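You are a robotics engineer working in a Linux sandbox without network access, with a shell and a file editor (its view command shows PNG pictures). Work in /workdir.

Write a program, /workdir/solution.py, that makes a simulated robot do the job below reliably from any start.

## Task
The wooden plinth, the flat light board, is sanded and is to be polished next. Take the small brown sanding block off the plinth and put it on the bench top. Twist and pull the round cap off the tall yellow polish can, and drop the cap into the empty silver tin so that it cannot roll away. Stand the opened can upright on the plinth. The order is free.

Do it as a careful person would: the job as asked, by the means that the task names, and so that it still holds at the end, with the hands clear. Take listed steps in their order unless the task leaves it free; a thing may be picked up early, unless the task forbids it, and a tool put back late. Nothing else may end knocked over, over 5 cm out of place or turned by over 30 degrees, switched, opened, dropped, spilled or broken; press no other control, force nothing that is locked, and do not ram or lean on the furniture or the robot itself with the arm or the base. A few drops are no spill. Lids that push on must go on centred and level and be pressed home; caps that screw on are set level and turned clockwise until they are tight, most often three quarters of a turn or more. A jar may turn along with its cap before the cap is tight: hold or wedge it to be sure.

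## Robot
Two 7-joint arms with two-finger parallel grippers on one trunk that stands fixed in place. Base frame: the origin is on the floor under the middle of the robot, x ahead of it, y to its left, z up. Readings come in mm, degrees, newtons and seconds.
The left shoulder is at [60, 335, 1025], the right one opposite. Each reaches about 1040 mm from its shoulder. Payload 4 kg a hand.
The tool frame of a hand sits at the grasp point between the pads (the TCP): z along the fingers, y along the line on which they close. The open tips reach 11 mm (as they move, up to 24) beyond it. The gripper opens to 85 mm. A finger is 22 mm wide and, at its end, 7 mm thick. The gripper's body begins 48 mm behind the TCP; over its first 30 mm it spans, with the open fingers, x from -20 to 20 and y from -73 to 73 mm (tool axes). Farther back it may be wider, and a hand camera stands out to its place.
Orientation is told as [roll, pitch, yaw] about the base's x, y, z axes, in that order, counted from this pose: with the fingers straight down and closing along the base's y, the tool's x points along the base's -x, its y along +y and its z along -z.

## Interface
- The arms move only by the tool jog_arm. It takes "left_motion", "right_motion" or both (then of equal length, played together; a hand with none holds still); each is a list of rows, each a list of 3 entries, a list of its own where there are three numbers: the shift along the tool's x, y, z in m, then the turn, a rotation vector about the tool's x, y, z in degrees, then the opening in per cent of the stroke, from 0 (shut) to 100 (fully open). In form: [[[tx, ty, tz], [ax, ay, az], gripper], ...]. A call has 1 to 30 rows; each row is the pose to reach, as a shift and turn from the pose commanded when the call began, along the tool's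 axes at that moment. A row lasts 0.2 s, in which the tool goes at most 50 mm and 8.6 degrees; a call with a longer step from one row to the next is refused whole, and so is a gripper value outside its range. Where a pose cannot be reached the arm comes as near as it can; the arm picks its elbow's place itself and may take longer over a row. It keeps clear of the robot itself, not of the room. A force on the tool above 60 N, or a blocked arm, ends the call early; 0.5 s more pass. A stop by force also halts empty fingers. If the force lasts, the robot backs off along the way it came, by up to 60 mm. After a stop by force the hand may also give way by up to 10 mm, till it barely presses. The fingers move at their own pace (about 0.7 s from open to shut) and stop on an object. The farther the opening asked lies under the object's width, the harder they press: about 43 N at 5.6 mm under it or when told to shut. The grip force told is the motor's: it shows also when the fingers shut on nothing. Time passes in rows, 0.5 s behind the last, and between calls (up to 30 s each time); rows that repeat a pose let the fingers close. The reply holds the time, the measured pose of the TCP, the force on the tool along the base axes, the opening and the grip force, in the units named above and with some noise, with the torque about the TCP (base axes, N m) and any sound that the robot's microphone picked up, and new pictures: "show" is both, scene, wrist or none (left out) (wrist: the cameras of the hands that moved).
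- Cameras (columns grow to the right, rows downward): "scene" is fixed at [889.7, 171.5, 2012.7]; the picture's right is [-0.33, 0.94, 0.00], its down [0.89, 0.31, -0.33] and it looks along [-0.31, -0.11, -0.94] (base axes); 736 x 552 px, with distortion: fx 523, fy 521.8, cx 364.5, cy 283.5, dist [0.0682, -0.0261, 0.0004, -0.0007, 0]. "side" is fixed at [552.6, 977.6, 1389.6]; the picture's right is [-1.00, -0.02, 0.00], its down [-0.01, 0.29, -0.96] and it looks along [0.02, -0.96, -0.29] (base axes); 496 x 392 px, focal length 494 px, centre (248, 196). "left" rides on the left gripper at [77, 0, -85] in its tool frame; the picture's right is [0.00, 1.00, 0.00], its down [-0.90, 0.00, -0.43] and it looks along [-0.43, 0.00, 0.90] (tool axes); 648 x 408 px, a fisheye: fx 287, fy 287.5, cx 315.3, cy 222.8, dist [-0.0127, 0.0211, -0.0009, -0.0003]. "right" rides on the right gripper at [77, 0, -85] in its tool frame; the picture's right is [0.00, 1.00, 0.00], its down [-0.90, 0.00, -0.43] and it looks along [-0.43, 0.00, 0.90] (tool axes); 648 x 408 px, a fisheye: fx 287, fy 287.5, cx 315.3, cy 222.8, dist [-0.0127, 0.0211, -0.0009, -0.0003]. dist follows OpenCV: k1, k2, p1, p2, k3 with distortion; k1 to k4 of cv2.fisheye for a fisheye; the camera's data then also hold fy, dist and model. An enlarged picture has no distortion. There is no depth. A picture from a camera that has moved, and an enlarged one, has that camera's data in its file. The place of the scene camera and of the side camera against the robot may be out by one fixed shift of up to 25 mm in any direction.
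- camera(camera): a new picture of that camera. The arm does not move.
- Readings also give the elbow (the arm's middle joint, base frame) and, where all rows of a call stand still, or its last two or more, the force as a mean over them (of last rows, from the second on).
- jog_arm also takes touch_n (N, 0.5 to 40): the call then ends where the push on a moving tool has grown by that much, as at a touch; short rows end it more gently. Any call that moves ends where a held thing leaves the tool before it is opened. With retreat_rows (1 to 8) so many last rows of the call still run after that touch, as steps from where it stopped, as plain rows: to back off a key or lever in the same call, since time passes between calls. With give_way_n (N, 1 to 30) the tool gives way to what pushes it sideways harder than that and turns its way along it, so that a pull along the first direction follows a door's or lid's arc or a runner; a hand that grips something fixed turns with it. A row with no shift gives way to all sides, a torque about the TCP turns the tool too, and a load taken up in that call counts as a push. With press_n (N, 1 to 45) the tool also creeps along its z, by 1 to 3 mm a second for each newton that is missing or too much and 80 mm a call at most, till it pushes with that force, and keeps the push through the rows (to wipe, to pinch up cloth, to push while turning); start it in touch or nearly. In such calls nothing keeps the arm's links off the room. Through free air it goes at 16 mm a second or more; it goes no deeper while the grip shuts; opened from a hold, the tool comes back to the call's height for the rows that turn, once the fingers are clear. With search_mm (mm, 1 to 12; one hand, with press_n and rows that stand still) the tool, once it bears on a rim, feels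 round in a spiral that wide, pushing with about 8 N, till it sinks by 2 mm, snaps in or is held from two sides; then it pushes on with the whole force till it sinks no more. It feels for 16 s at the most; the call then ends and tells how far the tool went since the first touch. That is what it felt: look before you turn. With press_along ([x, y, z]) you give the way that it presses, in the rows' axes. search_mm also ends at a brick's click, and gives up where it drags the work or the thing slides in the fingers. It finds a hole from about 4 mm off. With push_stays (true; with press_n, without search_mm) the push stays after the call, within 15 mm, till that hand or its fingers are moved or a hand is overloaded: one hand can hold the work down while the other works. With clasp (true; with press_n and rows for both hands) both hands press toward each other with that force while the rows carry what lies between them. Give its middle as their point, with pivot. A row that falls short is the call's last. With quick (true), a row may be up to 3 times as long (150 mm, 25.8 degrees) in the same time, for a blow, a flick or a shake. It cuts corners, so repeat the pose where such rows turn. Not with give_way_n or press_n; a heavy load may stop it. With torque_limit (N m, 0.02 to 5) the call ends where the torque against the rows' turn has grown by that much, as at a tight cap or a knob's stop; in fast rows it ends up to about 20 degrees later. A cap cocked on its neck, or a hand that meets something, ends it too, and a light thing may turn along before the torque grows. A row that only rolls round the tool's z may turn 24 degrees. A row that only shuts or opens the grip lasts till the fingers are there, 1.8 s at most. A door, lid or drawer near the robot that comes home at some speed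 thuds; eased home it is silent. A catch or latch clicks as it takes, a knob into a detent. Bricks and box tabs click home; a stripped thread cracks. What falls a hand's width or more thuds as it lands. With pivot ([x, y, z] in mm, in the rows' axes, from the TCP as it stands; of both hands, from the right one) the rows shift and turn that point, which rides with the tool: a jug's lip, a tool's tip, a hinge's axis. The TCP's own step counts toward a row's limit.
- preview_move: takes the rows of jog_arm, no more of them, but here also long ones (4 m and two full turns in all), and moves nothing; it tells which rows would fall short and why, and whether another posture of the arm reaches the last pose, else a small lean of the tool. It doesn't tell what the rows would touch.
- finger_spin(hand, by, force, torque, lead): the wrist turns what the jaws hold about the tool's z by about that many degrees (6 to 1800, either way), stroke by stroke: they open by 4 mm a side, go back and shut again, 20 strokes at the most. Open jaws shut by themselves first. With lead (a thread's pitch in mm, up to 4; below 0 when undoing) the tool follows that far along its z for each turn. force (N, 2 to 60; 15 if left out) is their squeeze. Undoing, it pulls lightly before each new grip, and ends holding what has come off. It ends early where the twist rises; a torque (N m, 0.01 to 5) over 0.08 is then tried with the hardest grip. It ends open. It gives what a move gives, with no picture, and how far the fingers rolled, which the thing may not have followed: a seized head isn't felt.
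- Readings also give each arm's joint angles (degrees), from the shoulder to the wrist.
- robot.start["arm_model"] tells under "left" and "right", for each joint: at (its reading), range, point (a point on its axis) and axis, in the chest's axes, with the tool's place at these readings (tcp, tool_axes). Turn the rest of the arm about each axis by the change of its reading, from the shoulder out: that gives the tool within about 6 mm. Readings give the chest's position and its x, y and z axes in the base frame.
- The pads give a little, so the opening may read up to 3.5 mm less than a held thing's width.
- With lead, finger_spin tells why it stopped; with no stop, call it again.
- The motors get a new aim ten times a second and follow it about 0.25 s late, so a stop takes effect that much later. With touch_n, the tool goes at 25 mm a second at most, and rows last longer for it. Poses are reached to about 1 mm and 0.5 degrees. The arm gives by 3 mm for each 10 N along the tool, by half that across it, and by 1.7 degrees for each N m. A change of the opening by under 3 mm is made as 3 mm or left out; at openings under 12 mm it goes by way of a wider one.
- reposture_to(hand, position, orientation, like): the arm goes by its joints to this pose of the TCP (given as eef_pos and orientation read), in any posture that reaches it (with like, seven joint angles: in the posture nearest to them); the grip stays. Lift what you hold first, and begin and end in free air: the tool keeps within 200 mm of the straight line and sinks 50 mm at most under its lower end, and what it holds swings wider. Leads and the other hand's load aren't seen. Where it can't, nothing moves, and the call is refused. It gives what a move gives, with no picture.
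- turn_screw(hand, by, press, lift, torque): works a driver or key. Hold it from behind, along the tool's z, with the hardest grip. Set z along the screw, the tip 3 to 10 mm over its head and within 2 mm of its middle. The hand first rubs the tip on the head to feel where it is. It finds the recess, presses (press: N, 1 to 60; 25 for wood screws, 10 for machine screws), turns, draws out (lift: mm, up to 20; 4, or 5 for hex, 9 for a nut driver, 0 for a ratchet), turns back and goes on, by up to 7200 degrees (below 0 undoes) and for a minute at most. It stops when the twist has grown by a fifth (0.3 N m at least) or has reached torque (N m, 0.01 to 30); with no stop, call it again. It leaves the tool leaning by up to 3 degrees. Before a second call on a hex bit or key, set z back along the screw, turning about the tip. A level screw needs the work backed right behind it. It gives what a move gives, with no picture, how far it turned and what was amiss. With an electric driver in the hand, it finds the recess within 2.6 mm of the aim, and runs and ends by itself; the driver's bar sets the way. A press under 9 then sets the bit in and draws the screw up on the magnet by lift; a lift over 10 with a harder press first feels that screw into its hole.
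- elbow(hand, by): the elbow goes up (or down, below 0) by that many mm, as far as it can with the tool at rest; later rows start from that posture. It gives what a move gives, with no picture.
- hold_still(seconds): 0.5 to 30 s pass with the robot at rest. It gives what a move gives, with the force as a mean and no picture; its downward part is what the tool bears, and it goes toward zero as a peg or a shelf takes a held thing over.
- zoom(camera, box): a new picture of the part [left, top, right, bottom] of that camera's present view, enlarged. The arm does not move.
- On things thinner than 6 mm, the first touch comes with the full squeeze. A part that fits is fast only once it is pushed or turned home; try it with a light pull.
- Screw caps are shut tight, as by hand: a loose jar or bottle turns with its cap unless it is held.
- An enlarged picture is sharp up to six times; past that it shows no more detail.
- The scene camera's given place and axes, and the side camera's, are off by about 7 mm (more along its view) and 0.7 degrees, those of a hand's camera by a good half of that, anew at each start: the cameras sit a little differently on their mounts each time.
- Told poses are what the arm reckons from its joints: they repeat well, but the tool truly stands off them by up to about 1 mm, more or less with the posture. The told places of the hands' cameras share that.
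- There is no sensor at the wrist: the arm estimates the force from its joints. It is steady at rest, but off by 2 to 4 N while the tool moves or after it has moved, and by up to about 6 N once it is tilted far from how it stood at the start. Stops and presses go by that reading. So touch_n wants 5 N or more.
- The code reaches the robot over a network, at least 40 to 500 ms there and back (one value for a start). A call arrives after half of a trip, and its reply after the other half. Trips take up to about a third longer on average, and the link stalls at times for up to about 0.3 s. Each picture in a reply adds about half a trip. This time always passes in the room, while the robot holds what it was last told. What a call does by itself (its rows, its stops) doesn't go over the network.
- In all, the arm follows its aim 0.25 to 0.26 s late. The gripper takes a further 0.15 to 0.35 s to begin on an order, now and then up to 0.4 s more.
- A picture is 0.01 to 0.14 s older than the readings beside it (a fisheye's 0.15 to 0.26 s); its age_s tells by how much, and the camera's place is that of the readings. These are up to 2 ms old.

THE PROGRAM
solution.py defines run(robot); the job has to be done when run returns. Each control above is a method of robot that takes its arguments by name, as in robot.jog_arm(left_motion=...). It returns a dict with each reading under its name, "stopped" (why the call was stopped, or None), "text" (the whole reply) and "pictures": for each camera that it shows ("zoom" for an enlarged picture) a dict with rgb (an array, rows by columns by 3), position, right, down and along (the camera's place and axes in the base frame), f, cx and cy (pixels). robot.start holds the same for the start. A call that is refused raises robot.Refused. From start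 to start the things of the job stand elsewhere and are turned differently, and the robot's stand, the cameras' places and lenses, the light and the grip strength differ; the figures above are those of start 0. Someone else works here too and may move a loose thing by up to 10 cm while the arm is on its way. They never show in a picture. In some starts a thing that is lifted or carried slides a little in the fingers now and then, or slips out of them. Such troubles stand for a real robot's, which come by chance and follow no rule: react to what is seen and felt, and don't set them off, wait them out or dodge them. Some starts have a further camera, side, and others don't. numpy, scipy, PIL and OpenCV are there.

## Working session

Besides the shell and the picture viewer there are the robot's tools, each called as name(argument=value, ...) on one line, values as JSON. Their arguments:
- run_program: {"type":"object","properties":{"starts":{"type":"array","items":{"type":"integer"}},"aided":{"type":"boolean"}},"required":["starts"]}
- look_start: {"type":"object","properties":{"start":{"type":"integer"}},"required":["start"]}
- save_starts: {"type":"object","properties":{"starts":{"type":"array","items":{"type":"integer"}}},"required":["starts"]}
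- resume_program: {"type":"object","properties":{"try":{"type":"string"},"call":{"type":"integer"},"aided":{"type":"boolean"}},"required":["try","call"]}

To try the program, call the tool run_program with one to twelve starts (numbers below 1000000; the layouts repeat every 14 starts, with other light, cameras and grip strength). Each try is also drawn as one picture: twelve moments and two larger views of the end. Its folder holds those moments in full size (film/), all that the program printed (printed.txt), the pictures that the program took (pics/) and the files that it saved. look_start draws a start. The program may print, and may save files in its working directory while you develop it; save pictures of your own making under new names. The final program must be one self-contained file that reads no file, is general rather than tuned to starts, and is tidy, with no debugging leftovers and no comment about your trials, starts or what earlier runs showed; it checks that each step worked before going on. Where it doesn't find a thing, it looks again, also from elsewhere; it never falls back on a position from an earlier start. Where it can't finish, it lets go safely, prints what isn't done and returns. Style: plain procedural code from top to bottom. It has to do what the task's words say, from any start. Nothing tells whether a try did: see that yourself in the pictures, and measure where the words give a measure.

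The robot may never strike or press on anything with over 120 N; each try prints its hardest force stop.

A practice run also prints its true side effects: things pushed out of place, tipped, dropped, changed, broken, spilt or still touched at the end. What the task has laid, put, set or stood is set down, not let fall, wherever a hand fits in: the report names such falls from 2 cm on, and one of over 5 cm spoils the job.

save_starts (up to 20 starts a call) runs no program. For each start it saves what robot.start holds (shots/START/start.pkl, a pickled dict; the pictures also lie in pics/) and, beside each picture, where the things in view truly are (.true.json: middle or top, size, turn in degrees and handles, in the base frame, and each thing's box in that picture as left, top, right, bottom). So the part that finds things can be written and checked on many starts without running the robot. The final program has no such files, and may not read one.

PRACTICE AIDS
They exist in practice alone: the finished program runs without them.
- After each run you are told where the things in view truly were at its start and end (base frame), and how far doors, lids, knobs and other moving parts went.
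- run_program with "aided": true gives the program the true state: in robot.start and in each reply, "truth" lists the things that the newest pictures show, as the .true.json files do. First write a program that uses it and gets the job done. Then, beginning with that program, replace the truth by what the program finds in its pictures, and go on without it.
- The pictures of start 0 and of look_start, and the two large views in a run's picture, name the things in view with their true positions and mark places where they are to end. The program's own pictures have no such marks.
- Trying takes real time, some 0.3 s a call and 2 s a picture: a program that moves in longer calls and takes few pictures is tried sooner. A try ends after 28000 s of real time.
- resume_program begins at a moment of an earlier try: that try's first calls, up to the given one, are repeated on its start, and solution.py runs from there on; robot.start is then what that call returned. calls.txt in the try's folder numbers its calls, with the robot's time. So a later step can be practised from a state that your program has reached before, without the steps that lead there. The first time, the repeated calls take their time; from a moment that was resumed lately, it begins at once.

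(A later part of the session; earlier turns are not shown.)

```bash
cd /workdir && cat src/a_head.py src/b_arm.py src/c_see.py
```

```text
"""Clear the plinth, open the polish can, drop its cap in the tin and stand the can on the plinth.

Lengths are in mm and angles in degrees, in the base frame. The place of a thing is [x, y, heading].
The pose of a hand is [x, y, z, heading, dip]: its fingers point along the heading, dipped under the
horizontal, with its camera on top.
"""
from collections import Counter
from itertools import count
from types import SimpleNamespace

import cv2
import numpy as np
from scipy.spatial.transform import Rotation

# The things of the job.
BENCH = 880.0
PLINTH = np.array([260.0, 130.0, 25.0])
BLOCK = np.array([110.0, 62.0, 30.0])
CAN_RADIUS, CAN_BAND, CAN_SHOULDER, CAN_HEIGHT = 28.5, 146.0, 161.0, 216.0
CAP_HEIGHT = 52.0
TIN_RADIUS, TIN_HEIGHT = 50.0, 115.0

# The robot. HAND_BALLS cover an open hand and its wrist: x, y, z in tool axes, and a radius.
HANDS = ("left", "right")
SHOULDER = {"left": np.array([60.0, 335.0, 1025.0]), "right": np.array([60.0, -335.0, 1025.0])}
UPPER_ARM, FOREARM, WRIST_TO_TCP = 421.0, 314.0, 310.0
WRIST_NEAREST, WRIST_FARTHEST, WRIST_AHEAD = 285.0, 705.0, 180.0
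HAND_BALLS = np.array([[0, side * y, z, r] for side in (-1, 1)
                       for y, z, r in ((45, 3, 11), (47, -15, 12), (55, -45, 19), (55, -70, 19))]
                      + [[0, 0, -72, 24], [0, 0, -115, 39], [0, 0, -155, 40], [0, 0, -205, 42], [0, 0, -255, 46],
                         [0, 0, -310, 50], [-40, 0, -97, 21], [82, 0, -96, 19], [55, 25, -150, 27],
                         [55, -25, -150, 27]], float)
REST = {"left": np.array([410.0, 300.0, 1320.0, -15.0, 45.0]), "right": np.array([410.0, -440.0, 1320.0, 12.0, 45.0])}
REST_JOINTS = {"left": [5, -15, 0, 82, 0, 68, 0], "right": [15, -15, 0, 82, 0, 68, 0]}
TRAVEL_HEIGHT = 1200.0
OPEN, SHUT = 100.0, 0.0

# How the job is done.
BLOCK_SEAT, LOW_SEAT, HIGH_SEAT, CAP_SEAT = 23.0, 70.0, 150.0, 28.0  # the TCP above a held thing's foot
DROP_HEIGHT = BENCH + TIN_HEIGHT + 22.0
TWIST = 45.0
LEAST_ROOM = 12.0
CLUTTER_TOP = BENCH + 220.0
MAP_X, MAP_Y = np.arange(400.0, 1250.0, 5.0), np.arange(-1100.0, 650.0, 5.0)
WIDTHS = {"block": (56, 68), "can": (51, 61), "cap": (46, 80)}
MOST_FAILURES, MOST_ROUNDS = 5, 24
LEAST_MATCH = {"plinth": 0.45, "block": 0.45, "can": 0.42, "tin": 0.42, "cap": 0.4}

UP = np.array([0.0, 0.0, 1.0])
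FINGERS_DOWN = np.diag([-1.0, 1.0, -1.0])


class Trouble(Exception):
    """A step cannot go on as planned."""


# ---------------------------------------------------------------- geometry

def length(v):
    return np.linalg.norm(v, axis=-1)


def ramp(x, zero, one):
    return np.clip((x - zero) / (one - zero), 0, 1)


def grid(*values):
    return np.stack(np.meshgrid(*values, indexing="ij"), -1).reshape(-1, len(values)).astype(float)


def level(heading):
    """Horizontal unit vectors."""
    a = np.radians(heading)
    return np.stack([np.cos(a), np.sin(a), np.zeros_like(a)], -1)


def heading_of(v):
    return np.degrees(np.arctan2(v[..., 1], v[..., 0]))


def at_height(place, z):
    return np.stack(np.broadcast_arrays(place[..., 0], place[..., 1], z), -1)


def bearing(hand, place):
    return heading_of(place[..., :2] - SHOULDER[hand][:2])


def poses_at(place, z, heading, dip):
    return np.stack(np.broadcast_arrays(place[..., 0], place[..., 1], z, heading, dip), -1)


def raised(pose, by):
    return pose + np.array([0, 0, by, 0, 0])


def tool_axes(pose):
    """The tool's x, y and z axes, as columns."""
    flat, dip = level(pose[..., 3]), np.radians(pose[..., 4:])
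    x, z = flat * np.sin(dip) + UP * np.cos(dip), flat * np.cos(dip) - UP * np.sin(dip)
    return np.stack([x, np.cross(z, x), z], -1)


def outside(place, size, points):
    """How far points lie outside the footprint of a box; below 0 inside."""
    offset = at_height(points, 0.0) - at_height(place, 0.0)
    return np.maximum(np.abs(offset @ level(place[2])) - size[0] / 2,
                      np.abs(offset @ level(place[2] + 90)) - size[1] / 2)


def support(job, points):
    """Height of the surface under points: the plinth's top or the bench."""
    if "plinth" not in job.places:
        return np.full(points.shape[:-1], BENCH)
    return BENCH + PLINTH[2] * (outside(job.places["plinth"], PLINTH, points) < 0)


def foot_of(job, name):
    """The middle of a thing's underside, where it stands or as the left hand holds the can."""
    if job.held["left"] == name == "can":
        return job.pose["left"][:3] - job.seat["left"] * UP
    return at_height(job.places[name], BENCH if name == "plinth" else support(job, job.places[name]))


def arm_balls(hand, poses):
    """Centres and radii of balls that cover the hand and, with the elbow up, the forearm."""
    axes = tool_axes(poses)
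    wrist = poses[..., :3] - WRIST_TO_TCP * axes[..., 2]
    span = length(SHOULDER[hand] - wrist)[..., None]
    back = (SHOULDER[hand] - wrist) / span
    up = UP - back * back[..., 2:]
    bend = np.arccos(np.clip((span ** 2 + FOREARM ** 2 - UPPER_ARM ** 2) / (2 * span * FOREARM), -1, 1))
    forearm = back * np.cos(bend) + 0.7 * np.sin(bend) * up / length(up)[..., None]
    centres = [poses[..., None, :3] + HAND_BALLS[:, :3] @ np.swapaxes(axes, -1, -2),
               wrist[..., None, :] + np.array([[80.0], [160.0], [240.0]]) * forearm[..., None, :]]
    return np.concatenate(centres, -2), np.r_[HAND_BALLS[:, 3], 45, 45, 45]


# ---------------------------------------------------------------- moving the arms

def measured(job, hand):
    """The TCP and the tool's axes as last read."""
    turn = Rotation.from_euler("xyz", job.readings[hand + "_orientation"], degrees=True)
    return np.array(job.readings[hand + "_eef_pos"], float), turn.as_matrix() @ FINGERS_DOWN


def width(job, hand):
    return job.readings[hand + "_gripper_width"]


def take_stock(job, hand):
    """Count further moves from where the hand really is."""
    tcp, axes = job.told[hand] = measured(job, hand)
    job.pose[hand] = np.r_[tcp, heading_of(axes[:, 2]), -np.degrees(np.arcsin(axes[2, 2]))]


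def jog(job, paths, **options):
    """Play one pose a row for each hand in paths; returns why the call was stopped, or None."""
    motions = {}
    for hand, path in paths.items():
        tcp, axes = job.told[hand]
        shifts = (path[:, :3] - tcp) @ axes / 1000
        turns = np.degrees(Rotation.from_matrix(axes.T @ tool_axes(path)).as_rotvec())
        motions[hand + "_motion"] = [[s.tolist(), t.tolist(), job.opening[hand]] for s, t in zip(shifts, turns)]
    job.readings = job.robot.jog_arm(**motions, **options)
    for hand, path in paths.items():
        job.pose[hand], job.told[hand] = path[-1], (path[-1, :3], tool_axes(path[-1]))
        if job.readings["stopped"]:
            take_stock(job, hand)
    return job.readings["stopped"]


def steps_to(start, goal, step, turn):
    rows = np.ceil(max(length(goal[:3] - start[:3]) / step, length(goal[3:] - start[3:]) / turn, 1))
    return np.linspace(start, goal, int(rows) + 1)[1:]


def move(job, hand, goal, step=30.0, turn=6.0):
    """Go straight to a pose, step mm and turn degrees a row at the most, and come to rest there."""
    for _ in range(2):
        path = np.vstack([steps_to(job.pose[hand], goal, step, turn), goal])
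        for first in range(0, len(path), 30):
            stopped = jog(job, {hand: path[first:first + 30]})
            if stopped:
                raise Trouble(f"the {hand} hand {stopped}")
        if length(measured(job, hand)[0] - goal[:3]) < 8:
            return
        take_stock(job, hand)
    raise Trouble(f"the {hand} hand does not get to {goal[:3].round()}")


def lower(job, hand, z):
    """Go straight down to z at the most; tells whether something was touched on the way."""
    path = steps_to(job.pose[hand], raised(job.pose[hand], z - job.pose[hand][2]), 3.0, 1.0)
    return any(jog(job, {hand: path[first:first + 30]}, touch_n=7) for first in range(0, len(path), 30))


def set_fingers(job, hand, opening):
    job.opening[hand] = opening
    for _ in range(2):
        if not jog(job, {hand: np.tile(job.pose[hand], (3, 1))}):
            return


def go_home(job, hand):
    """Bring the arm to its resting place by its joints, with the elbow up and the wrist straight."""
    angles = Rotation.from_matrix(tool_axes(REST[hand]) @ FINGERS_DOWN).as_euler("xyz", degrees=True)
    job.readings = job.robot.reposture_to(hand=hand, position=REST[hand][:3].tolist(),
                                          orientation=angles.tolist(), like=REST_JOINTS[hand])
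    take_stock(job, hand)


def back_out(job, hand):
    """Leave by the way the hand came in."""
    while job.way_out[hand]:
        move(job, hand, job.way_out[hand].pop(), step=20.0)


def withdraw(job, hand):
    back_out(job, hand)
    if length(job.pose[hand] - REST[hand]) > 5:
        move(job, hand, REST[hand])


# ---------------------------------------------------------------- pictures

def project(cam, points):
    """Pixels of points."""
    d = (points - cam["position"]) @ np.array([cam["right"], cam["down"], cam["along"]]).T
    if cam.get("model") == "fisheye":
        r = np.hypot(d[..., 0], d[..., 1]) + 1e-9
        angle = np.arctan2(r, d[..., 2])
        scale = angle * np.polyval(np.r_[cam["dist"][::-1], 1], np.minimum(angle, 1.5) ** 2) / r
    else:
        scale = 1 / np.maximum(d[..., 2], 1)
    return np.stack([cam["cx"] + cam["f"] * d[..., 0] * scale,
                     cam["cy"] + cam.get("fy", cam["f"]) * d[..., 1] * scale], -1).astype(np.float32)


def sample(layer, pixels):
    return cv2.remap(layer, pixels, None, cv2.INTER_LINEAR)


def tints(rgb):
    """Log ratios red/green and green/blue, and log brightness."""
    r, g, b = np.moveaxis(np.log(cv2.GaussianBlur(rgb.astype(np.float32), (0, 0), 0.8) + 4), 2, 0)
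    return np.dstack([r - g, g - b, g])


def bench_tint(cam):
    """The bench's own colour in a camera that overlooks it."""
    points = at_height(grid(np.arange(650, 1050, 10), np.arange(-500, 250, 10)), BENCH)
    found = sample(tints(cam["rgb"]), project(cam, points[None]))[0]
    return np.median(found[found[:, 2] > 3], 0)


def without(view, centres, radii):
    """The view with what these balls cover marked as not to be trusted."""
    clear, ranges = view["clear"].copy(), length(centres - view["position"])
    for pixel, radius in zip(project(view, centres), 1.15 * view["f"] * radii / ranges):
        cv2.circle(clear, (int(pixel[0]), int(pixel[1])), int(radius) + 2, 0, -1)
    return dict(view, clear=clear)


def without_drum(view, foot, radius, height):
    return without(view, foot + np.linspace(0, height, 12)[:, None] * UP, radius)


def make_view(cam, tint, tcp, axes, gap):
    """A hand camera's picture with a layer for each colour, and the mask of what the fingers leave clear."""
    red, warm, light = np.moveaxis(tints(cam["rgb"]) - tint, 2, 0)
    clear = cv2.erode((cv2.blur(cam["rgb"].max(2), (9, 9)) > 7).astype(np.float32), np.ones((9, 9)))
    for side in (-1, 1):
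        pad = grid([-12, 12], side * (gap / 2 + np.array([-1, 14])), np.linspace(-35, 20, 6))
        links = grid([-18, 18], side * np.array([gap / 2 - 3, 75]), np.linspace(-75, -28, 6))
        for box in (pad, links):
            cv2.fillConvexPoly(clear, cv2.convexHull(project(cam, tcp + box @ axes.T).astype(np.int32)), 0)
    yellow = ramp(warm, 0.38, 0.62) * ramp(np.abs(red), 0.4, 0.25)
    grey = ramp(-red - warm, 0.08, 0.24)
    orange = ramp(warm, 0.06, 0.16) * ramp(red, -0.02, 0.03) * ramp(red, 0.35, 0.25) * (1 - yellow)
    hollow = ramp(red, -0.05, -0.12) * ramp(red, -0.45, -0.3) * ramp(light, -0.2, -0.75)
    fan = tool_axes(poses_at(np.zeros(2), 0, *grid(np.arange(-64, 65), np.arange(-45, 39)).T))[..., 2]
    fan = fan @ np.array([cam["along"], cam["right"], -cam["down"]])
    rays = fan[sample(yellow * clear * (1 - hollow), project(cam, cam["position"] + fan[None]))[0] > 0.7]
    return dict(cam, clear=clear, yellow=yellow, grey=grey, orange=orange, hollow=hollow, light=light,
                painted=yellow + grey / 2, yellow_rays=rays[::len(rays) // 120 + 1])


def speckle_view(view, centre, half):
    """The view redrawn from straight above at 1.5 mm a pixel, with a layer for the block's speckle."""
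    height = view["position"][2] - centre[2]
    n = int(half / 1.5)
    offsets = np.arange(-n, n + 1) * 1.5
    pixels = project(view, centre + at_height(grid(offsets, offsets), 0.0).reshape(2 * n + 1, 2 * n + 1, 3))
    light = cv2.GaussianBlur(np.log(view["rgb"].mean(2, dtype=np.float32) + 8), (0, 0), 0.6 * view["f"] / height)
    grain = cv2.cornerMinEigenVal(cv2.GaussianBlur(sample(light, pixels), (0, 0), 0.6), 4)
    orange = cv2.GaussianBlur(sample(view["orange"], pixels), (0, 0), 1.2)
    shift = (view["position"] - centre) / 1.5
    return dict(position=view["position"], right=level(90), down=level(0), along=-UP, f=height / 1.5,
                cx=n + shift[1], cy=n + shift[0], clear=sample(view["clear"], pixels),
                speckle=ramp(np.sqrt(np.abs(grain)), 0.013, 0.03) * ramp(orange, 0.2, 0.6))


# ---------------------------------------------------------------- matching shapes to a picture
# An outline is a set of points on a thing's silhouette, each with a direction that leads out of it.

def box_outline(eye, places, foot, size):
    points, outward = [], []
    for side in range(4):
        out, along = level(places[:, 2] + 90 * side), level(places[:, 2] + 90 * side + 90)
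        middle = at_height(places, foot) + out * size[side % 2] / 2
        middle[:, 2] += size[2] * (((eye - middle) * out).sum(1) < 0)
        span = np.linspace(-0.42, 0.42, 14 if side % 2 else 8) * size[1 - side % 2]
        points.append(middle[:, None] + span[:, None] * along[:, None])
        outward.append(np.repeat(out[:, None], len(span), 1))
    return np.hstack(points), np.hstack(outward)


def ring_outline(centres, radius):
    out = level(np.arange(0, 360, 10.0))
    return centres[:, None] + radius * out, out


def drum_outline(eye, foot, axis, low, high, ends, rungs=12, gloss=0.0):
    """Outline of the can or the cap between two heights along its axis.

    ends tells what bounds it below and above: "face" its flat end, "edge" the near edge of its side,
    None nothing. Seen steeply, a glossy side mirrors the bench up to gloss mm in from its edges.
    """
    radius = CAN_RADIUS - 2
    foot, axis = foot[:, None], np.broadcast_to(axis, foot.shape)[:, None]
    eye_height = ((eye - foot) * axis).sum(2, keepdims=True)
    toward = eye - foot - eye_height * axis
    distance = length(toward)[..., None] + 1e-6
    toward /= distance
    across = np.cross(axis, toward)
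    limb = np.arccos(np.minimum(radius / distance, 1))
    heights = np.linspace(low + 3, high - 3, rungs)[:, None]
    steep = np.abs(eye_height - heights) / np.hypot(eye_height - heights, distance)
    points, outward = [], []
    for side in (-1, 1):
        out = toward * np.cos(limb) + side * across * np.sin(limb)
        points.append(foot + (radius - gloss * steep) * out + heights * axis)
        outward.append(np.repeat(out, len(heights), 1))
    arc = np.linspace(-0.85, 0.85, 12)[:, None]
    for end, height, sign in zip(ends, (low, high), (-1, 1)):
        if end:
            far = (sign * (eye_height - height) > 0) & (end == "face")
            angle = np.where(far, np.pi + arc * (np.pi - limb), arc * limb)
            out = toward * np.cos(angle) + across * np.sin(angle)
            points.append(foot + radius * out + height * axis)
            outward.append(np.where(far, 0.8 * out + 0.6 * sign * axis, sign * axis))
    return np.hstack(points), np.hstack(outward)


def dome_outline(eye, foot, axis):
    """Outline of the opened can's bare top: part of a ball, cut off where the label ends."""
    centre = (foot + (CAN_SHOULDER - 3) * axis)[:, None]
    sight = (centre - eye) / length(centre - eye)[..., None]
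    across = np.cross(sight, np.broadcast_to(axis, foot.shape)[:, None])
    across /= length(across)[..., None] + 1e-9
    arc = np.linspace(-1.3, 1.3, 16)[:, None]
    out = np.cross(across, sight) * np.cos(arc) + across * np.sin(arc)
    rim, down = drum_outline(eye, foot, axis, CAN_SHOULDER, CAN_HEIGHT, ("edge", None))
    return np.hstack([centre + (CAN_RADIUS - 5) * out, rim[:, -12:]]), np.hstack([out, down[:, -12:]])


def contrast(view, margin, **outlines):
    """How much more of the named layers lies just inside the outlines than just outside; 1 is a perfect match."""
    rises, clears = [], []
    for layer, (points, outward) in outlines.items():
        pixels = project(view, points)
        step = project(view, points + outward) - pixels
        per_mm = view["f"] / length(points - view["position"])[..., None]
        step *= np.maximum(margin * per_mm, 1.3) / (length(step)[..., None] + 1e-3)
        clears.append(sample(view["clear"], pixels - step) * sample(view["clear"], pixels + step))
        rises.append(sample(view[layer], pixels - step) - sample(view[layer], pixels + step))
    rise, clear = np.hstack(rises), np.hstack(clears)
    return (rise * clear).sum(1) / np.maximum(clear.sum(1), 0.5 * clear.shape[1])


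def covered(view, foot, axis, height, margin):
    """The share of the view's yellow that falls on each can."""
    rays, axis = view["yellow_rays"], np.broadcast_to(axis, foot.shape)
    foot_height = ((foot - view["position"]) * axis).sum(1, keepdims=True)
    offset = foot - view["position"] - foot_height * axis
    climb = axis @ rays.T
    run = np.sqrt(np.maximum(1 - climb ** 2, 1e-6))
    ahead = offset @ rays.T / run
    chord = (CAN_RADIUS + margin) ** 2 - (offset ** 2).sum(1, keepdims=True) + ahead ** 2
    slack = height / 2 + margin + np.abs(climb) / run * np.sqrt(np.maximum(chord, 0))
    return ((chord > 0) & (np.abs(ahead * climb / run - foot_height - height / 2) < slack)).sum(1) / (len(rays) + 1)


def can_match(view, foot, axis, capped, margin):
    eye = view["position"]
    body = drum_outline(eye, foot, axis, 6, CAN_BAND, ("face", None), gloss=4.5)
    if not capped:
        band = drum_outline(eye, foot, axis, CAN_BAND, CAN_SHOULDER, (None, "edge"), rungs=4, gloss=4.5)
        return 1.4 * contrast(view, margin + 2, painted=body, yellow=band, grey=dome_outline(eye, foot, axis))
    top = drum_outline(eye, foot, axis, CAN_BAND, CAN_HEIGHT, (None, "face"))
    return (0.45 * contrast(view, margin, yellow=top) + 0.25 * contrast(view, margin, painted=body)
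            + 0.3 * covered(view, foot, axis, CAN_HEIGHT, margin / 2))


def match(job, view, name, places, margin):
    """How well the view shows the thing at each of these places."""
    eye, foot = view["position"], at_height(places, support(job, places))
    if name == "plinth":
        return contrast(view, margin, orange=box_outline(eye, places, BENCH, PLINTH))
    if name == "block":
        return contrast(view, max(margin, 4), speckle=box_outline(eye, places, foot[:, 2], BLOCK))
    if name == "tin":
        return contrast(view, margin, hollow=ring_outline(at_height(places, BENCH + TIN_HEIGHT), TIN_RADIUS - 1))
    if name == "cap":
        return contrast(view, margin, yellow=drum_outline(eye, foot, UP, 0, CAP_HEIGHT, ("face", "face")))
    return can_match(view, foot, UP, job.capped, margin)


def search(score, trials, steps):
    """The best of the trials, refined, and its score. score(trials, margin) rates many at once."""
    coarse = np.concatenate([score(part, 0.8 * steps[0]) for part in np.array_split(trials, len(trials) // 3000 + 1)])
    around = grid(*[[0, -1, 1] if step else [0] for step in steps]) * steps
    best = trials[np.argsort(-coarse)[:6]]
    for scale in (0.5, 0.5, 0.25, 0.25, 0.12, 0.12, 0.06, 0.06):
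        near = best[:, None] + scale * around
        rated = score(near.reshape(-1, len(steps)), max(1.6 * scale * steps[0], 1.0)).reshape(len(best), -1)
        best = near[np.arange(len(best)), rated.argmax(1)]
    rated = (score(best, 2.0) + score(best, 6.0)) / 2
    return best[rated.argmax()], float(rated.max())


def locate(job, view, name, near=None):
    """The thing's place in a view and how well it matches; near limits the search."""
    if near is None:
        xs, ys, headings = np.arange(480, 1120, 12), np.arange(-850, 520, 12), np.arange(-90, 90, 12)
    else:
        xs, ys = near[0] + np.arange(-120, 121, 8), near[1] + np.arange(-120, 121, 8)
        headings = near[2] + np.arange(-48, 49, 12)
    turns = name in ("plinth", "block")
    if name == "block":
        view = speckle_view(view, np.array([xs.mean(), ys.mean(), BENCH + 45]), np.ptp(ys) / 2 + 90)
    return search(lambda places, margin: match(job, view, name, places, margin),
                  grid(xs, ys, headings if turns else [0]), np.array([xs[1] - xs[0], ys[1] - ys[0], 12 * turns]))


def mount_error(cam, tcp, axes):
    """How far a camera sits from its told place, in tool axes, going by the open fingertips in its picture."""
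    view = dict(cam, clear=np.ones(cam["rgb"].shape[:2], np.float32), dark=-tints(cam["rgb"])[..., 2])
    edges = [([-9, 42.5, 10.5], [9, 42.5, 10.5], [0, -1, 0]), ([-11, 42.5, -22], [-11, 42.5, 8], [0, -1, 0]),
             ([11, 43.5, 10.5], [11, 45, 10.5], [0, 0, 1]), ([11, 49.5, 4], [11, 49.5, 9], [0, 1, 0])]
    points = np.vstack([np.linspace(a, b, 6) * [1, side, 1] for a, b, _ in edges for side in (-1, 1)])
    outward = np.vstack([np.tile(out, (6, 1)) * [1, side, 1] for _, _, out in edges for side in (-1, 1)])

    def score(errors, margin):
        outline = tcp + (points - errors[:, None]) @ axes.T, outward @ axes.T
        return contrast(view, min(margin, 1.6) / 2, dark=outline)
    return search(score, grid(*[np.arange(-10, 11, 2)] * 3), np.array([2, 2, 2]))


def can_in_hand(view, tcp, heading):
    """How the opened can sits in a hand: [its foot under the TCP, its lean forward], and how well that matches."""
    def score(seats, margin):
        lean = np.radians(seats[:, 1:])
        axis = UP * np.cos(lean) + level(heading) * np.sin(lean)
        return can_match(view, tcp - seats[:, :1] * axis, axis, False, margin) - 2 * lean[:, 0] ** 2
    return search(score, grid(np.arange(50, 166, 2), np.arange(-20, 21, 1)), np.array([2, 1]))
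```

```bash
cd /workdir && cat src/d_find.py src/e_plan.py
```

```text
# ---------------------------------------------------------------- finding things

def other(hand):
    return HANDS[1 - HANDS.index(hand)]


def look(job, hand):
    """A new view from a hand's camera, its place corrected by the fingertips that it has seen."""
    cam = dict(job.robot.camera(camera=hand)["pictures"][hand])
    tcp, axes = measured(job, hand)
    if hand not in job.tint:
        job.tint[hand] = bench_tint(cam)
    errors = job.mount_errors[hand]
    if width(job, hand) > 83 and len(errors) < 5:
        error, quality = mount_error(cam, tcp, axes)
        if quality > 0.5:
            errors.append(error)
    if errors:
        cam["position"] = cam["position"] + axes @ np.median(errors, 0)
    view = without(make_view(cam, job.tint[hand], tcp, axes, width(job, hand)),
                   *arm_balls(other(hand), job.pose[other(hand)]))
    return without(view, tcp[None] + 15 * UP, 30.0) if job.held[hand] == "cap" else view


def see(job, views, name, near=None, least=0.0):
    """Note the thing's place from the view that shows it best; tells whether any does."""
    found = []
    for view in views:
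        if name == "cap" or name != "can" and job.held["left"] == "can":
            view = without_drum(view, foot_of(job, "can"), CAN_RADIUS + 2, CAN_SHOULDER)
        if name in ("can", "cap") and not job.capped and "tin" in job.places:
            view = without(view, at_height(job.places["tin"], BENCH + TIN_HEIGHT)[None], 0.7 * TIN_RADIUS)
        place, quality = locate(job, view, name, near)
        distance = length(at_height(place, BENCH) - view["position"])
        speckle_shows = distance < min(560, 1.7 * (view["position"][2] - BENCH))
        if quality > max(LEAST_MATCH[name], least) and (name != "block" or speckle_shows):
            found.append((quality - distance / 2500, place))
    if found:
        job.places[name] = max(found, key=lambda entry: entry[0])[1]
    return bool(found)


def look_over(job, spot):
    """A view of a spot from close above, with the nearer hand."""
    hand = "left" if spot[1] > -160 else "right"
    heading = bearing(hand, spot) / 2
    nearer = np.arange(0, 400, 10)[:, None] * level(bearing(hand, spot))
    poses = poses_at(at_height(spot, 0.0) - 120 * level(heading) - nearer, TRAVEL_HEIGHT, heading, 40.0)
    withdraw(job, other(hand))
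    move(job, hand, poses[reaches(hand, poses).argmax()])
    return look(job, hand)


def find(job, name, *likely):
    """Look for a thing from close above: first where it or the likely things were, then along the whole bench."""
    spots = [job.places[thing] for thing in (name,) + likely if thing in job.places]
    for spot in spots + list(grid([760], [200, -50, -300, -550])):
        views = [look_over(job, spot)]
        if see(job, views, name, np.r_[spot[:2], 0], 0.6) or see(job, views, name):
            return
    raise Trouble(f"the {name} is nowhere to be seen")


def watch(job, hand):
    """Follow the things that either hand's camera shows well; returns this hand's view."""
    views = {side: look(job, side) for side in HANDS}
    for name, place in list(job.places.items()):
        if name not in job.held.values():
            see(job, views.values(), name, place, 0.7)
    return views[hand]


def any_moved(job, before):
    return any(length(job.places[name][:2] - place[:2]) > 18 for name, place in before.items())


def map_bench(job, views):
    """Note the bench's edges, and how far each spot on it is from things that are no part of the job."""
    points = at_height(grid(MAP_X, MAP_Y), BENCH).reshape(len(MAP_X), len(MAP_Y), 3)
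    distances, colours = [], []
    for view in views:
        view = without_drum(view, foot_of(job, "can"), CAN_RADIUS + 4, CAN_HEIGHT)
        view = without_drum(view, foot_of(job, "tin"), TIN_RADIUS + 4, TIN_HEIGHT)
        clear, *colour = np.moveaxis(sample(np.dstack([view["clear"], view["grey"], view["light"]]),
                                            project(view, points)), 2, 0)
        distances.append(np.where(clear > 0.5, length(points - view["position"]), np.inf))
        colours.append(colour)
    seen = np.isfinite(np.min(distances, 0))
    grey, light = np.where(distances[0] < distances[1], *colours)
    strange = np.ma.array(cv2.blur(grey, (3, 3)) > 0.17, mask=~seen)
    middle = (MAP_Y > -500) & (MAP_Y < 250)
    brightness = np.ma.median(np.ma.array(light, mask=~seen)[:, middle], 1)
    rises = np.flatnonzero((brightness[3:] - brightness[:-3] > 0.25).filled(False) & (MAP_X[3:] < 700))
    rows = np.flatnonzero((strange[:, middle].mean(1) < 0.4).filled(False))
    columns = np.flatnonzero((strange[(MAP_X > 620) & (MAP_X < 1000)].mean(0) < 0.6).filled(False))
    if len(rows) < 40 or len(columns) < 100:
        raise Trouble("the bench is not to be seen")
    front = max(rises[-1:].tolist() + [rows[0]]) + 1  # the top is brighter than the apron under its edge
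    job.bench = np.array([[MAP_X[front], MAP_Y[columns[0]]], [MAP_X[rows[-1]], MAP_Y[columns[-1]]]])
    clutter = (strange.filled(False) & (from_edge(job, points) > 10)).astype(np.uint8)
    clutter = cv2.morphologyEx(clutter, cv2.MORPH_OPEN, np.ones((7, 7)))
    job.clutter = 5 * cv2.distanceTransform(1 - clutter, cv2.DIST_L2, 5) - 20


def survey(job):
    """Take in the whole bench from the hands' resting places."""
    views = [look(job, hand) for hand in HANDS]
    if job.capped and job.pulls:
        job.capped = looks_capped(job, views)
    for name in ("plinth", "can") + (() if job.cap_in_tin else ("tin",)):
        if not see(job, views, name):
            find(job, name)
    map_bench(job, views)


def looks_capped(job, views):
    quality = {}
    for capped in (True, False):
        trial = SimpleNamespace(places=job.places, capped=capped)
        quality[capped] = max(locate(trial, view, "can")[1] for view in views)
    return quality[True] + 0.05 > quality[False]


def cap_seen_in_tin(job, view):
    """Whether a view from above the tin shows the cap's yellow in it."""
    see(job, [view], "tin", job.places["tin"])
    spots = grid(*[np.arange(-40, 41, 4)] * 2)
    points = at_height(job.places["tin"][:2] + spots[length(spots) < 42], BENCH + CAP_HEIGHT)
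    return sample(view["yellow"] * (1 - view["hollow"]), project(view, points[None])).mean() > 0.12


# ---------------------------------------------------------------- planning

def from_edge(job, points):
    """How far points lie within the bench's edges."""
    return np.minimum(points[..., :2] - job.bench[0], job.bench[1] - points[..., :2]).min(-1)


def reaches(hand, poses):
    """Whether the wrist is neither too far from its shoulder nor too near it or the trunk."""
    wrist = poses[..., :3] - WRIST_TO_TCP * tool_axes(poses)[..., 2]
    span = length(wrist - SHOULDER[hand])
    return (span > WRIST_NEAREST) & (span < WRIST_FARTHEST) & (wrist[..., 0] > WRIST_AHEAD)


def gap(job, points, skip=()):
    """How far points are from the things on the bench. Heights are known well, so they count as more."""
    row = np.clip(np.searchsorted(MAP_X, points[..., 0]), 0, len(MAP_X) - 1)
    column = np.clip(np.searchsorted(MAP_Y, points[..., 1]), 0, len(MAP_Y) - 1)
    shapes = [(job.clutter[row, column], CLUTTER_TOP)]
    for name, place in job.places.items():
        if name in skip:
            continue
        foot = BENCH if name == "plinth" else support(job, place)
        if name in ("plinth", "block"):
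            size = PLINTH if name == "plinth" else BLOCK
            shapes.append((outside(place, size, points), foot + size[2]))
        else:
            radius, height = {"can": (CAN_RADIUS, CAN_HEIGHT), "tin": (TIN_RADIUS, TIN_HEIGHT),
                              "cap": (CAN_RADIUS + 8, CAP_HEIGHT + 5)}[name]
            shapes.append((length(points[..., :2] - place[:2]) - radius, foot + height))
    return np.min([np.hypot(np.maximum(side, 0), np.maximum(points[..., 2] - top + 12, 0)) for side, top in shapes], 0)


def filled(ways, parts):
    """Ways with more poses put in between their stops."""
    share = np.linspace(0, 1, parts + 1)[1:, None]
    legs = [ways[:, n, None] * (1 - share) + ways[:, n + 1, None] * share for n in range(ways.shape[1] - 1)]
    return np.concatenate([ways[:, :1]] + legs, 1)


def room(job, hand, ways, skip=()):
    """The least room that the arm has along each way; below 0 also where it does not reach."""
    centres, radii = arm_balls(hand, ways)
    least = (gap(job, centres, skip) - radii).min((1, 2))
    if job.held[hand] == "cap":
        least = np.minimum(least, gap(job, ways[..., :3], skip).min(1) - CAN_RADIUS)
    if job.held[other(hand)]:
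        for centre, radius in zip(*arm_balls(other(hand), job.pose[other(hand)])):
            least = np.minimum(least, (length(centres - centre) - radii - radius + 8).min((1, 2)))
    return np.where(reaches(hand, ways).all(1), least, -100)


def floor_room(job, name, poses, skip=()):
    """How far the held thing, stood on the bench at each pose, is from its neighbours and the bench's edges."""
    points = at_height(poses, BENCH)[..., None, :]
    if name == "block":
        points = points + np.array([[-28], [0], [28]]) * level(poses[..., 3:4])
    radius = BLOCK[1] / 2 + 4 if name == "block" else CAN_RADIUS
    return np.minimum(gap(job, points, skip + (name,)), from_edge(job, points)).min(-1) - radius


def way_in(grasps):
    """The stops on the way to each grasp: level for a flat hand, else along the fingers."""
    slope = poses_at(grasps, 0, grasps[:, 3], np.where(grasps[:, 4] < 28, 0, grasps[:, 4]))
    ways = np.repeat(grasps[:, None], 6, 1)
    ways[..., :3] -= np.array([150, 125, 100, 70, 45, 0])[:, None] * tool_axes(slope)[:, None, :, 2]
    ways[:, 0, 2] = np.maximum(ways[:, 0, 2], TRAVEL_HEIGHT)
    return ways


def choose(ways, rooms, cost, what):
    """The way that has enough room and best combines more room with a low cost."""
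    if not np.any(rooms > LEAST_ROOM):
        raise Trouble(f"there is no room to {what}")
    return ways[np.where(rooms > LEAST_ROOM, np.minimum(rooms, 35) - cost, -np.inf).argmax()]


def plan_pick(job, hand, name):
    """The way to the block, across its width, or to the loose cap; as steep as reach and room allow."""
    place = job.places[name]
    headings = (place[2] + 90) % 180 - np.array([270, 90, -90]) if name == "block" else np.arange(-80, 81, 10)
    heading, dip = grid(headings, np.arange(30, 76, 5)).T
    ways = way_in(poses_at(place, support(job, place) + (BLOCK_SEAT if name == "block" else CAP_SEAT), heading, dip))
    swing = np.abs(heading - bearing(hand, place))
    rooms = np.where(swing < 110, room(job, hand, filled(ways, 3), (name,)), -100)
    return choose(ways, rooms, 0.2 * np.abs(dip - 55) + 0.1 * swing, f"take the {name}")


def plan_can(job, hand, name):
    """The left hand's way to the can: low down from the side, or else high up, over its neighbours."""
    place = job.places[name]
    swing, high = grid(np.arange(-60, 61, 5), [0, 1]).T
    ways = way_in(poses_at(place, support(job, place) + np.where(high, HIGH_SEAT, LOW_SEAT),
                           bearing(hand, place) + swing, 15 + 10 * high))
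    return choose(ways, room(job, hand, filled(ways, 3), (name,)), 0.15 * np.abs(swing) + 35 * high, "take the can")


def twist_ways(place, headings, dips):
    """The right hand's ways to the cap on the can, with the twist and the pull added."""
    ways = way_in(poses_at(place, BENCH + CAN_HEIGHT - CAP_HEIGHT + CAP_SEAT, headings, dips))
    twisted = ways[:, -1:] + np.array([0, 0, 0, TWIST + 10, 0])
    return np.concatenate([ways, twisted, raised(twisted, 60)], 1)


def plan_twist(job, hand, name):
    """The way to the cap, without the last stops: from right above, the can is not seen well."""
    place = job.places[name]
    swing, dip = grid(np.arange(-70, 11, 5), np.arange(45, 66, 5)).T
    ways = twist_ways(place, bearing(hand, place) + swing, dip)
    rooms = room(job, hand, filled(ways, 3), (name,))
    way = choose(ways, rooms, 0.15 * np.abs(swing + 25) + 0.3 * np.abs(dip - 52), "twist the cap")
    return way[[0, 1, 2, 5]]


def plan_tin(job, hand, name):
    """The way that brings the held cap over the tin's mouth, with the tin in view till the last stop."""
    place, now = job.places[name], job.pose[hand]
    swing, dip = grid(np.arange(-60, 61, 10), np.arange(now[4], 24, -5)).T
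    heading = bearing(hand, place) + swing
    ways = np.repeat(poses_at(place, DROP_HEIGHT, heading, dip)[:, None], 5, 1)
    ways[..., 2] += [120, 80, 50, 35, 35]
    ways[..., :3] -= np.array([110, 90, 70, 48, 0])[:, None] * level(heading)[:, None]
    whole = np.concatenate([np.tile(now, (len(ways), 1, 1)), ways, raised(ways[:, -1:], -35)], 1)
    rooms = room(job, hand, filled(whole, 5)[:, 1:], (name,))
    return choose(ways, rooms, 0.1 * np.abs(swing) + 0.4 * (now[4] - dip), "bring the cap to the tin")


def plan_carry(job, hand, goals, rooms, cost, skip=()):
    """The stops that take the held thing, at the hand's present height, to one of the goals.

    The best goals are tried straight and by detours. The block and the can count as if they had slid
    down to the bench.
    """
    now, name = job.pose[hand], job.held[hand]
    detours = np.pad(grid(*[np.arange(-200, 201, 50)] * 2), ((0, 0), (0, 3)))
    cost = np.where(rooms > LEAST_ROOM, cost - np.minimum(rooms, 35), np.inf)
    rated = []
    for index in np.argsort(cost)[:min(np.isfinite(cost).sum(), 200)]:
        goal = poses_at(goals[index], now[2], *goals[index, 3:])
        ways = np.stack(np.broadcast_arrays(now, (now + goal) / 2 + detours, goal), 1)
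        path = filled(ways, 8)[:, 1:]
        least = room(job, hand, path, (name,))
        if name != "cap":
            loads = floor_room(job, name, np.concatenate([np.tile(now, (len(path), 1, 1)), path], 1), skip)
            least = np.minimum(least, loads[:, 1:].min(1) + np.maximum(LEAST_ROOM + 1 - loads[:, 0], 0))
        travel = length(np.diff(ways[..., :2], axis=1)).sum(1)
        merit = np.where(least > LEAST_ROOM, np.minimum(least, 35) - 0.1 * travel - cost[index], -np.inf)
        if np.isfinite(merit.max()):
            rated.append((merit.max(), ways[merit.argmax(), 1:]))
        if len(rated) == 12:
            break
    if not rated:
        raise Trouble(f"there is no room to carry the {name}")
    return max(rated, key=lambda entry: entry[0])[1]


def lever(place):
    """The right arm pulls the harder, the nearer to its shoulder the can stands."""
    return length(place[..., :2] - SHOULDER["right"][:2])


def plan_bench(job, hand):
    """The carry to a free spot on the bench, well away from its ends and from where the can has to go."""
    now, name = job.pose[hand], job.held[hand]
    spots = grid(np.arange(500, 1050, 15), np.arange(job.bench[1, 1] - 260, job.bench[0, 1] + 260, -20))
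    spots = spots[length(spots - now[:2]) < 400]
    goals = np.concatenate([poses_at(spots, BENCH + BLOCK_SEAT, now[3] + turn, now[4]) for turn in (0, -25, 25, -50)])
    goals = goals[floor_room(job, name, goals) > LEAST_ROOM]
    rooms = np.minimum(floor_room(job, name, goals), room(job, hand, way_in(goals), (name,)))
    lane = np.linspace(job.places["can"][:2], job.places["plinth"][:2], 12)
    off_lane = length(goals[:, None, :2] - lane).min(1)
    cost = 0.1 * np.abs(goals[:, 3] - now[3]) + 0.05 * length(goals[:, :2] - now[:2])
    cost -= 0.15 * np.minimum(off_lane, 200) + 0.2 * np.minimum(lever(goals), 800)
    return plan_carry(job, hand, goals, rooms, cost, ("plinth",))


def plan_work_spot(job, most):
    """The carry to a spot where both hands have room at the can and the right arm's lever is not over most."""
    spots = grid(np.arange(500, 760, 15), np.arange(-420, 80, 20), [-30, -15, 0, 15])
    goals = poses_at(spots, BENCH + LOW_SEAT, bearing("left", spots) + spots[:, 2], 15)
    goals = goals[(floor_room(job, "can", goals) > 25) & (length(spots[:, :2] - job.places["tin"][:2]) > 135)]
    centres, radii = arm_balls("right", twist_ways(goals, bearing("right", goals) - 30, 55))
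    rooms = np.minimum(room(job, "left", filled(way_in(goals), 2), ("can",)),
                       (gap(job, centres, ("can",)) - radii).min((1, 2)))
    rooms = np.minimum(rooms, floor_room(job, "can", goals)) - 6
    cost = 0.15 * np.abs(goals[:, 3] - bearing("left", goals)) + 0.05 * length(goals[:, :2] - job.places["plinth"][:2])
    cost += 0.6 * np.maximum(lever(goals) - most, 0) + 0.05 * lever(goals)
    goals[:, 4] = job.pose["left"][4]
    return plan_carry(job, "left", goals, rooms, cost)


def plan_plinth(job):
    """The carry to the plinth's middle."""
    place, swing = job.places["plinth"], np.arange(-45, 46, 5)
    goals = poses_at(place, BENCH + PLINTH[2] + job.seat["left"], bearing("left", place) + swing, job.pose["left"][4])
    rooms = room(job, "left", filled(way_in(goals), 2), ("can",))
    return plan_carry(job, "left", goals, rooms, 0.15 * np.abs(swing), ("plinth",))
```

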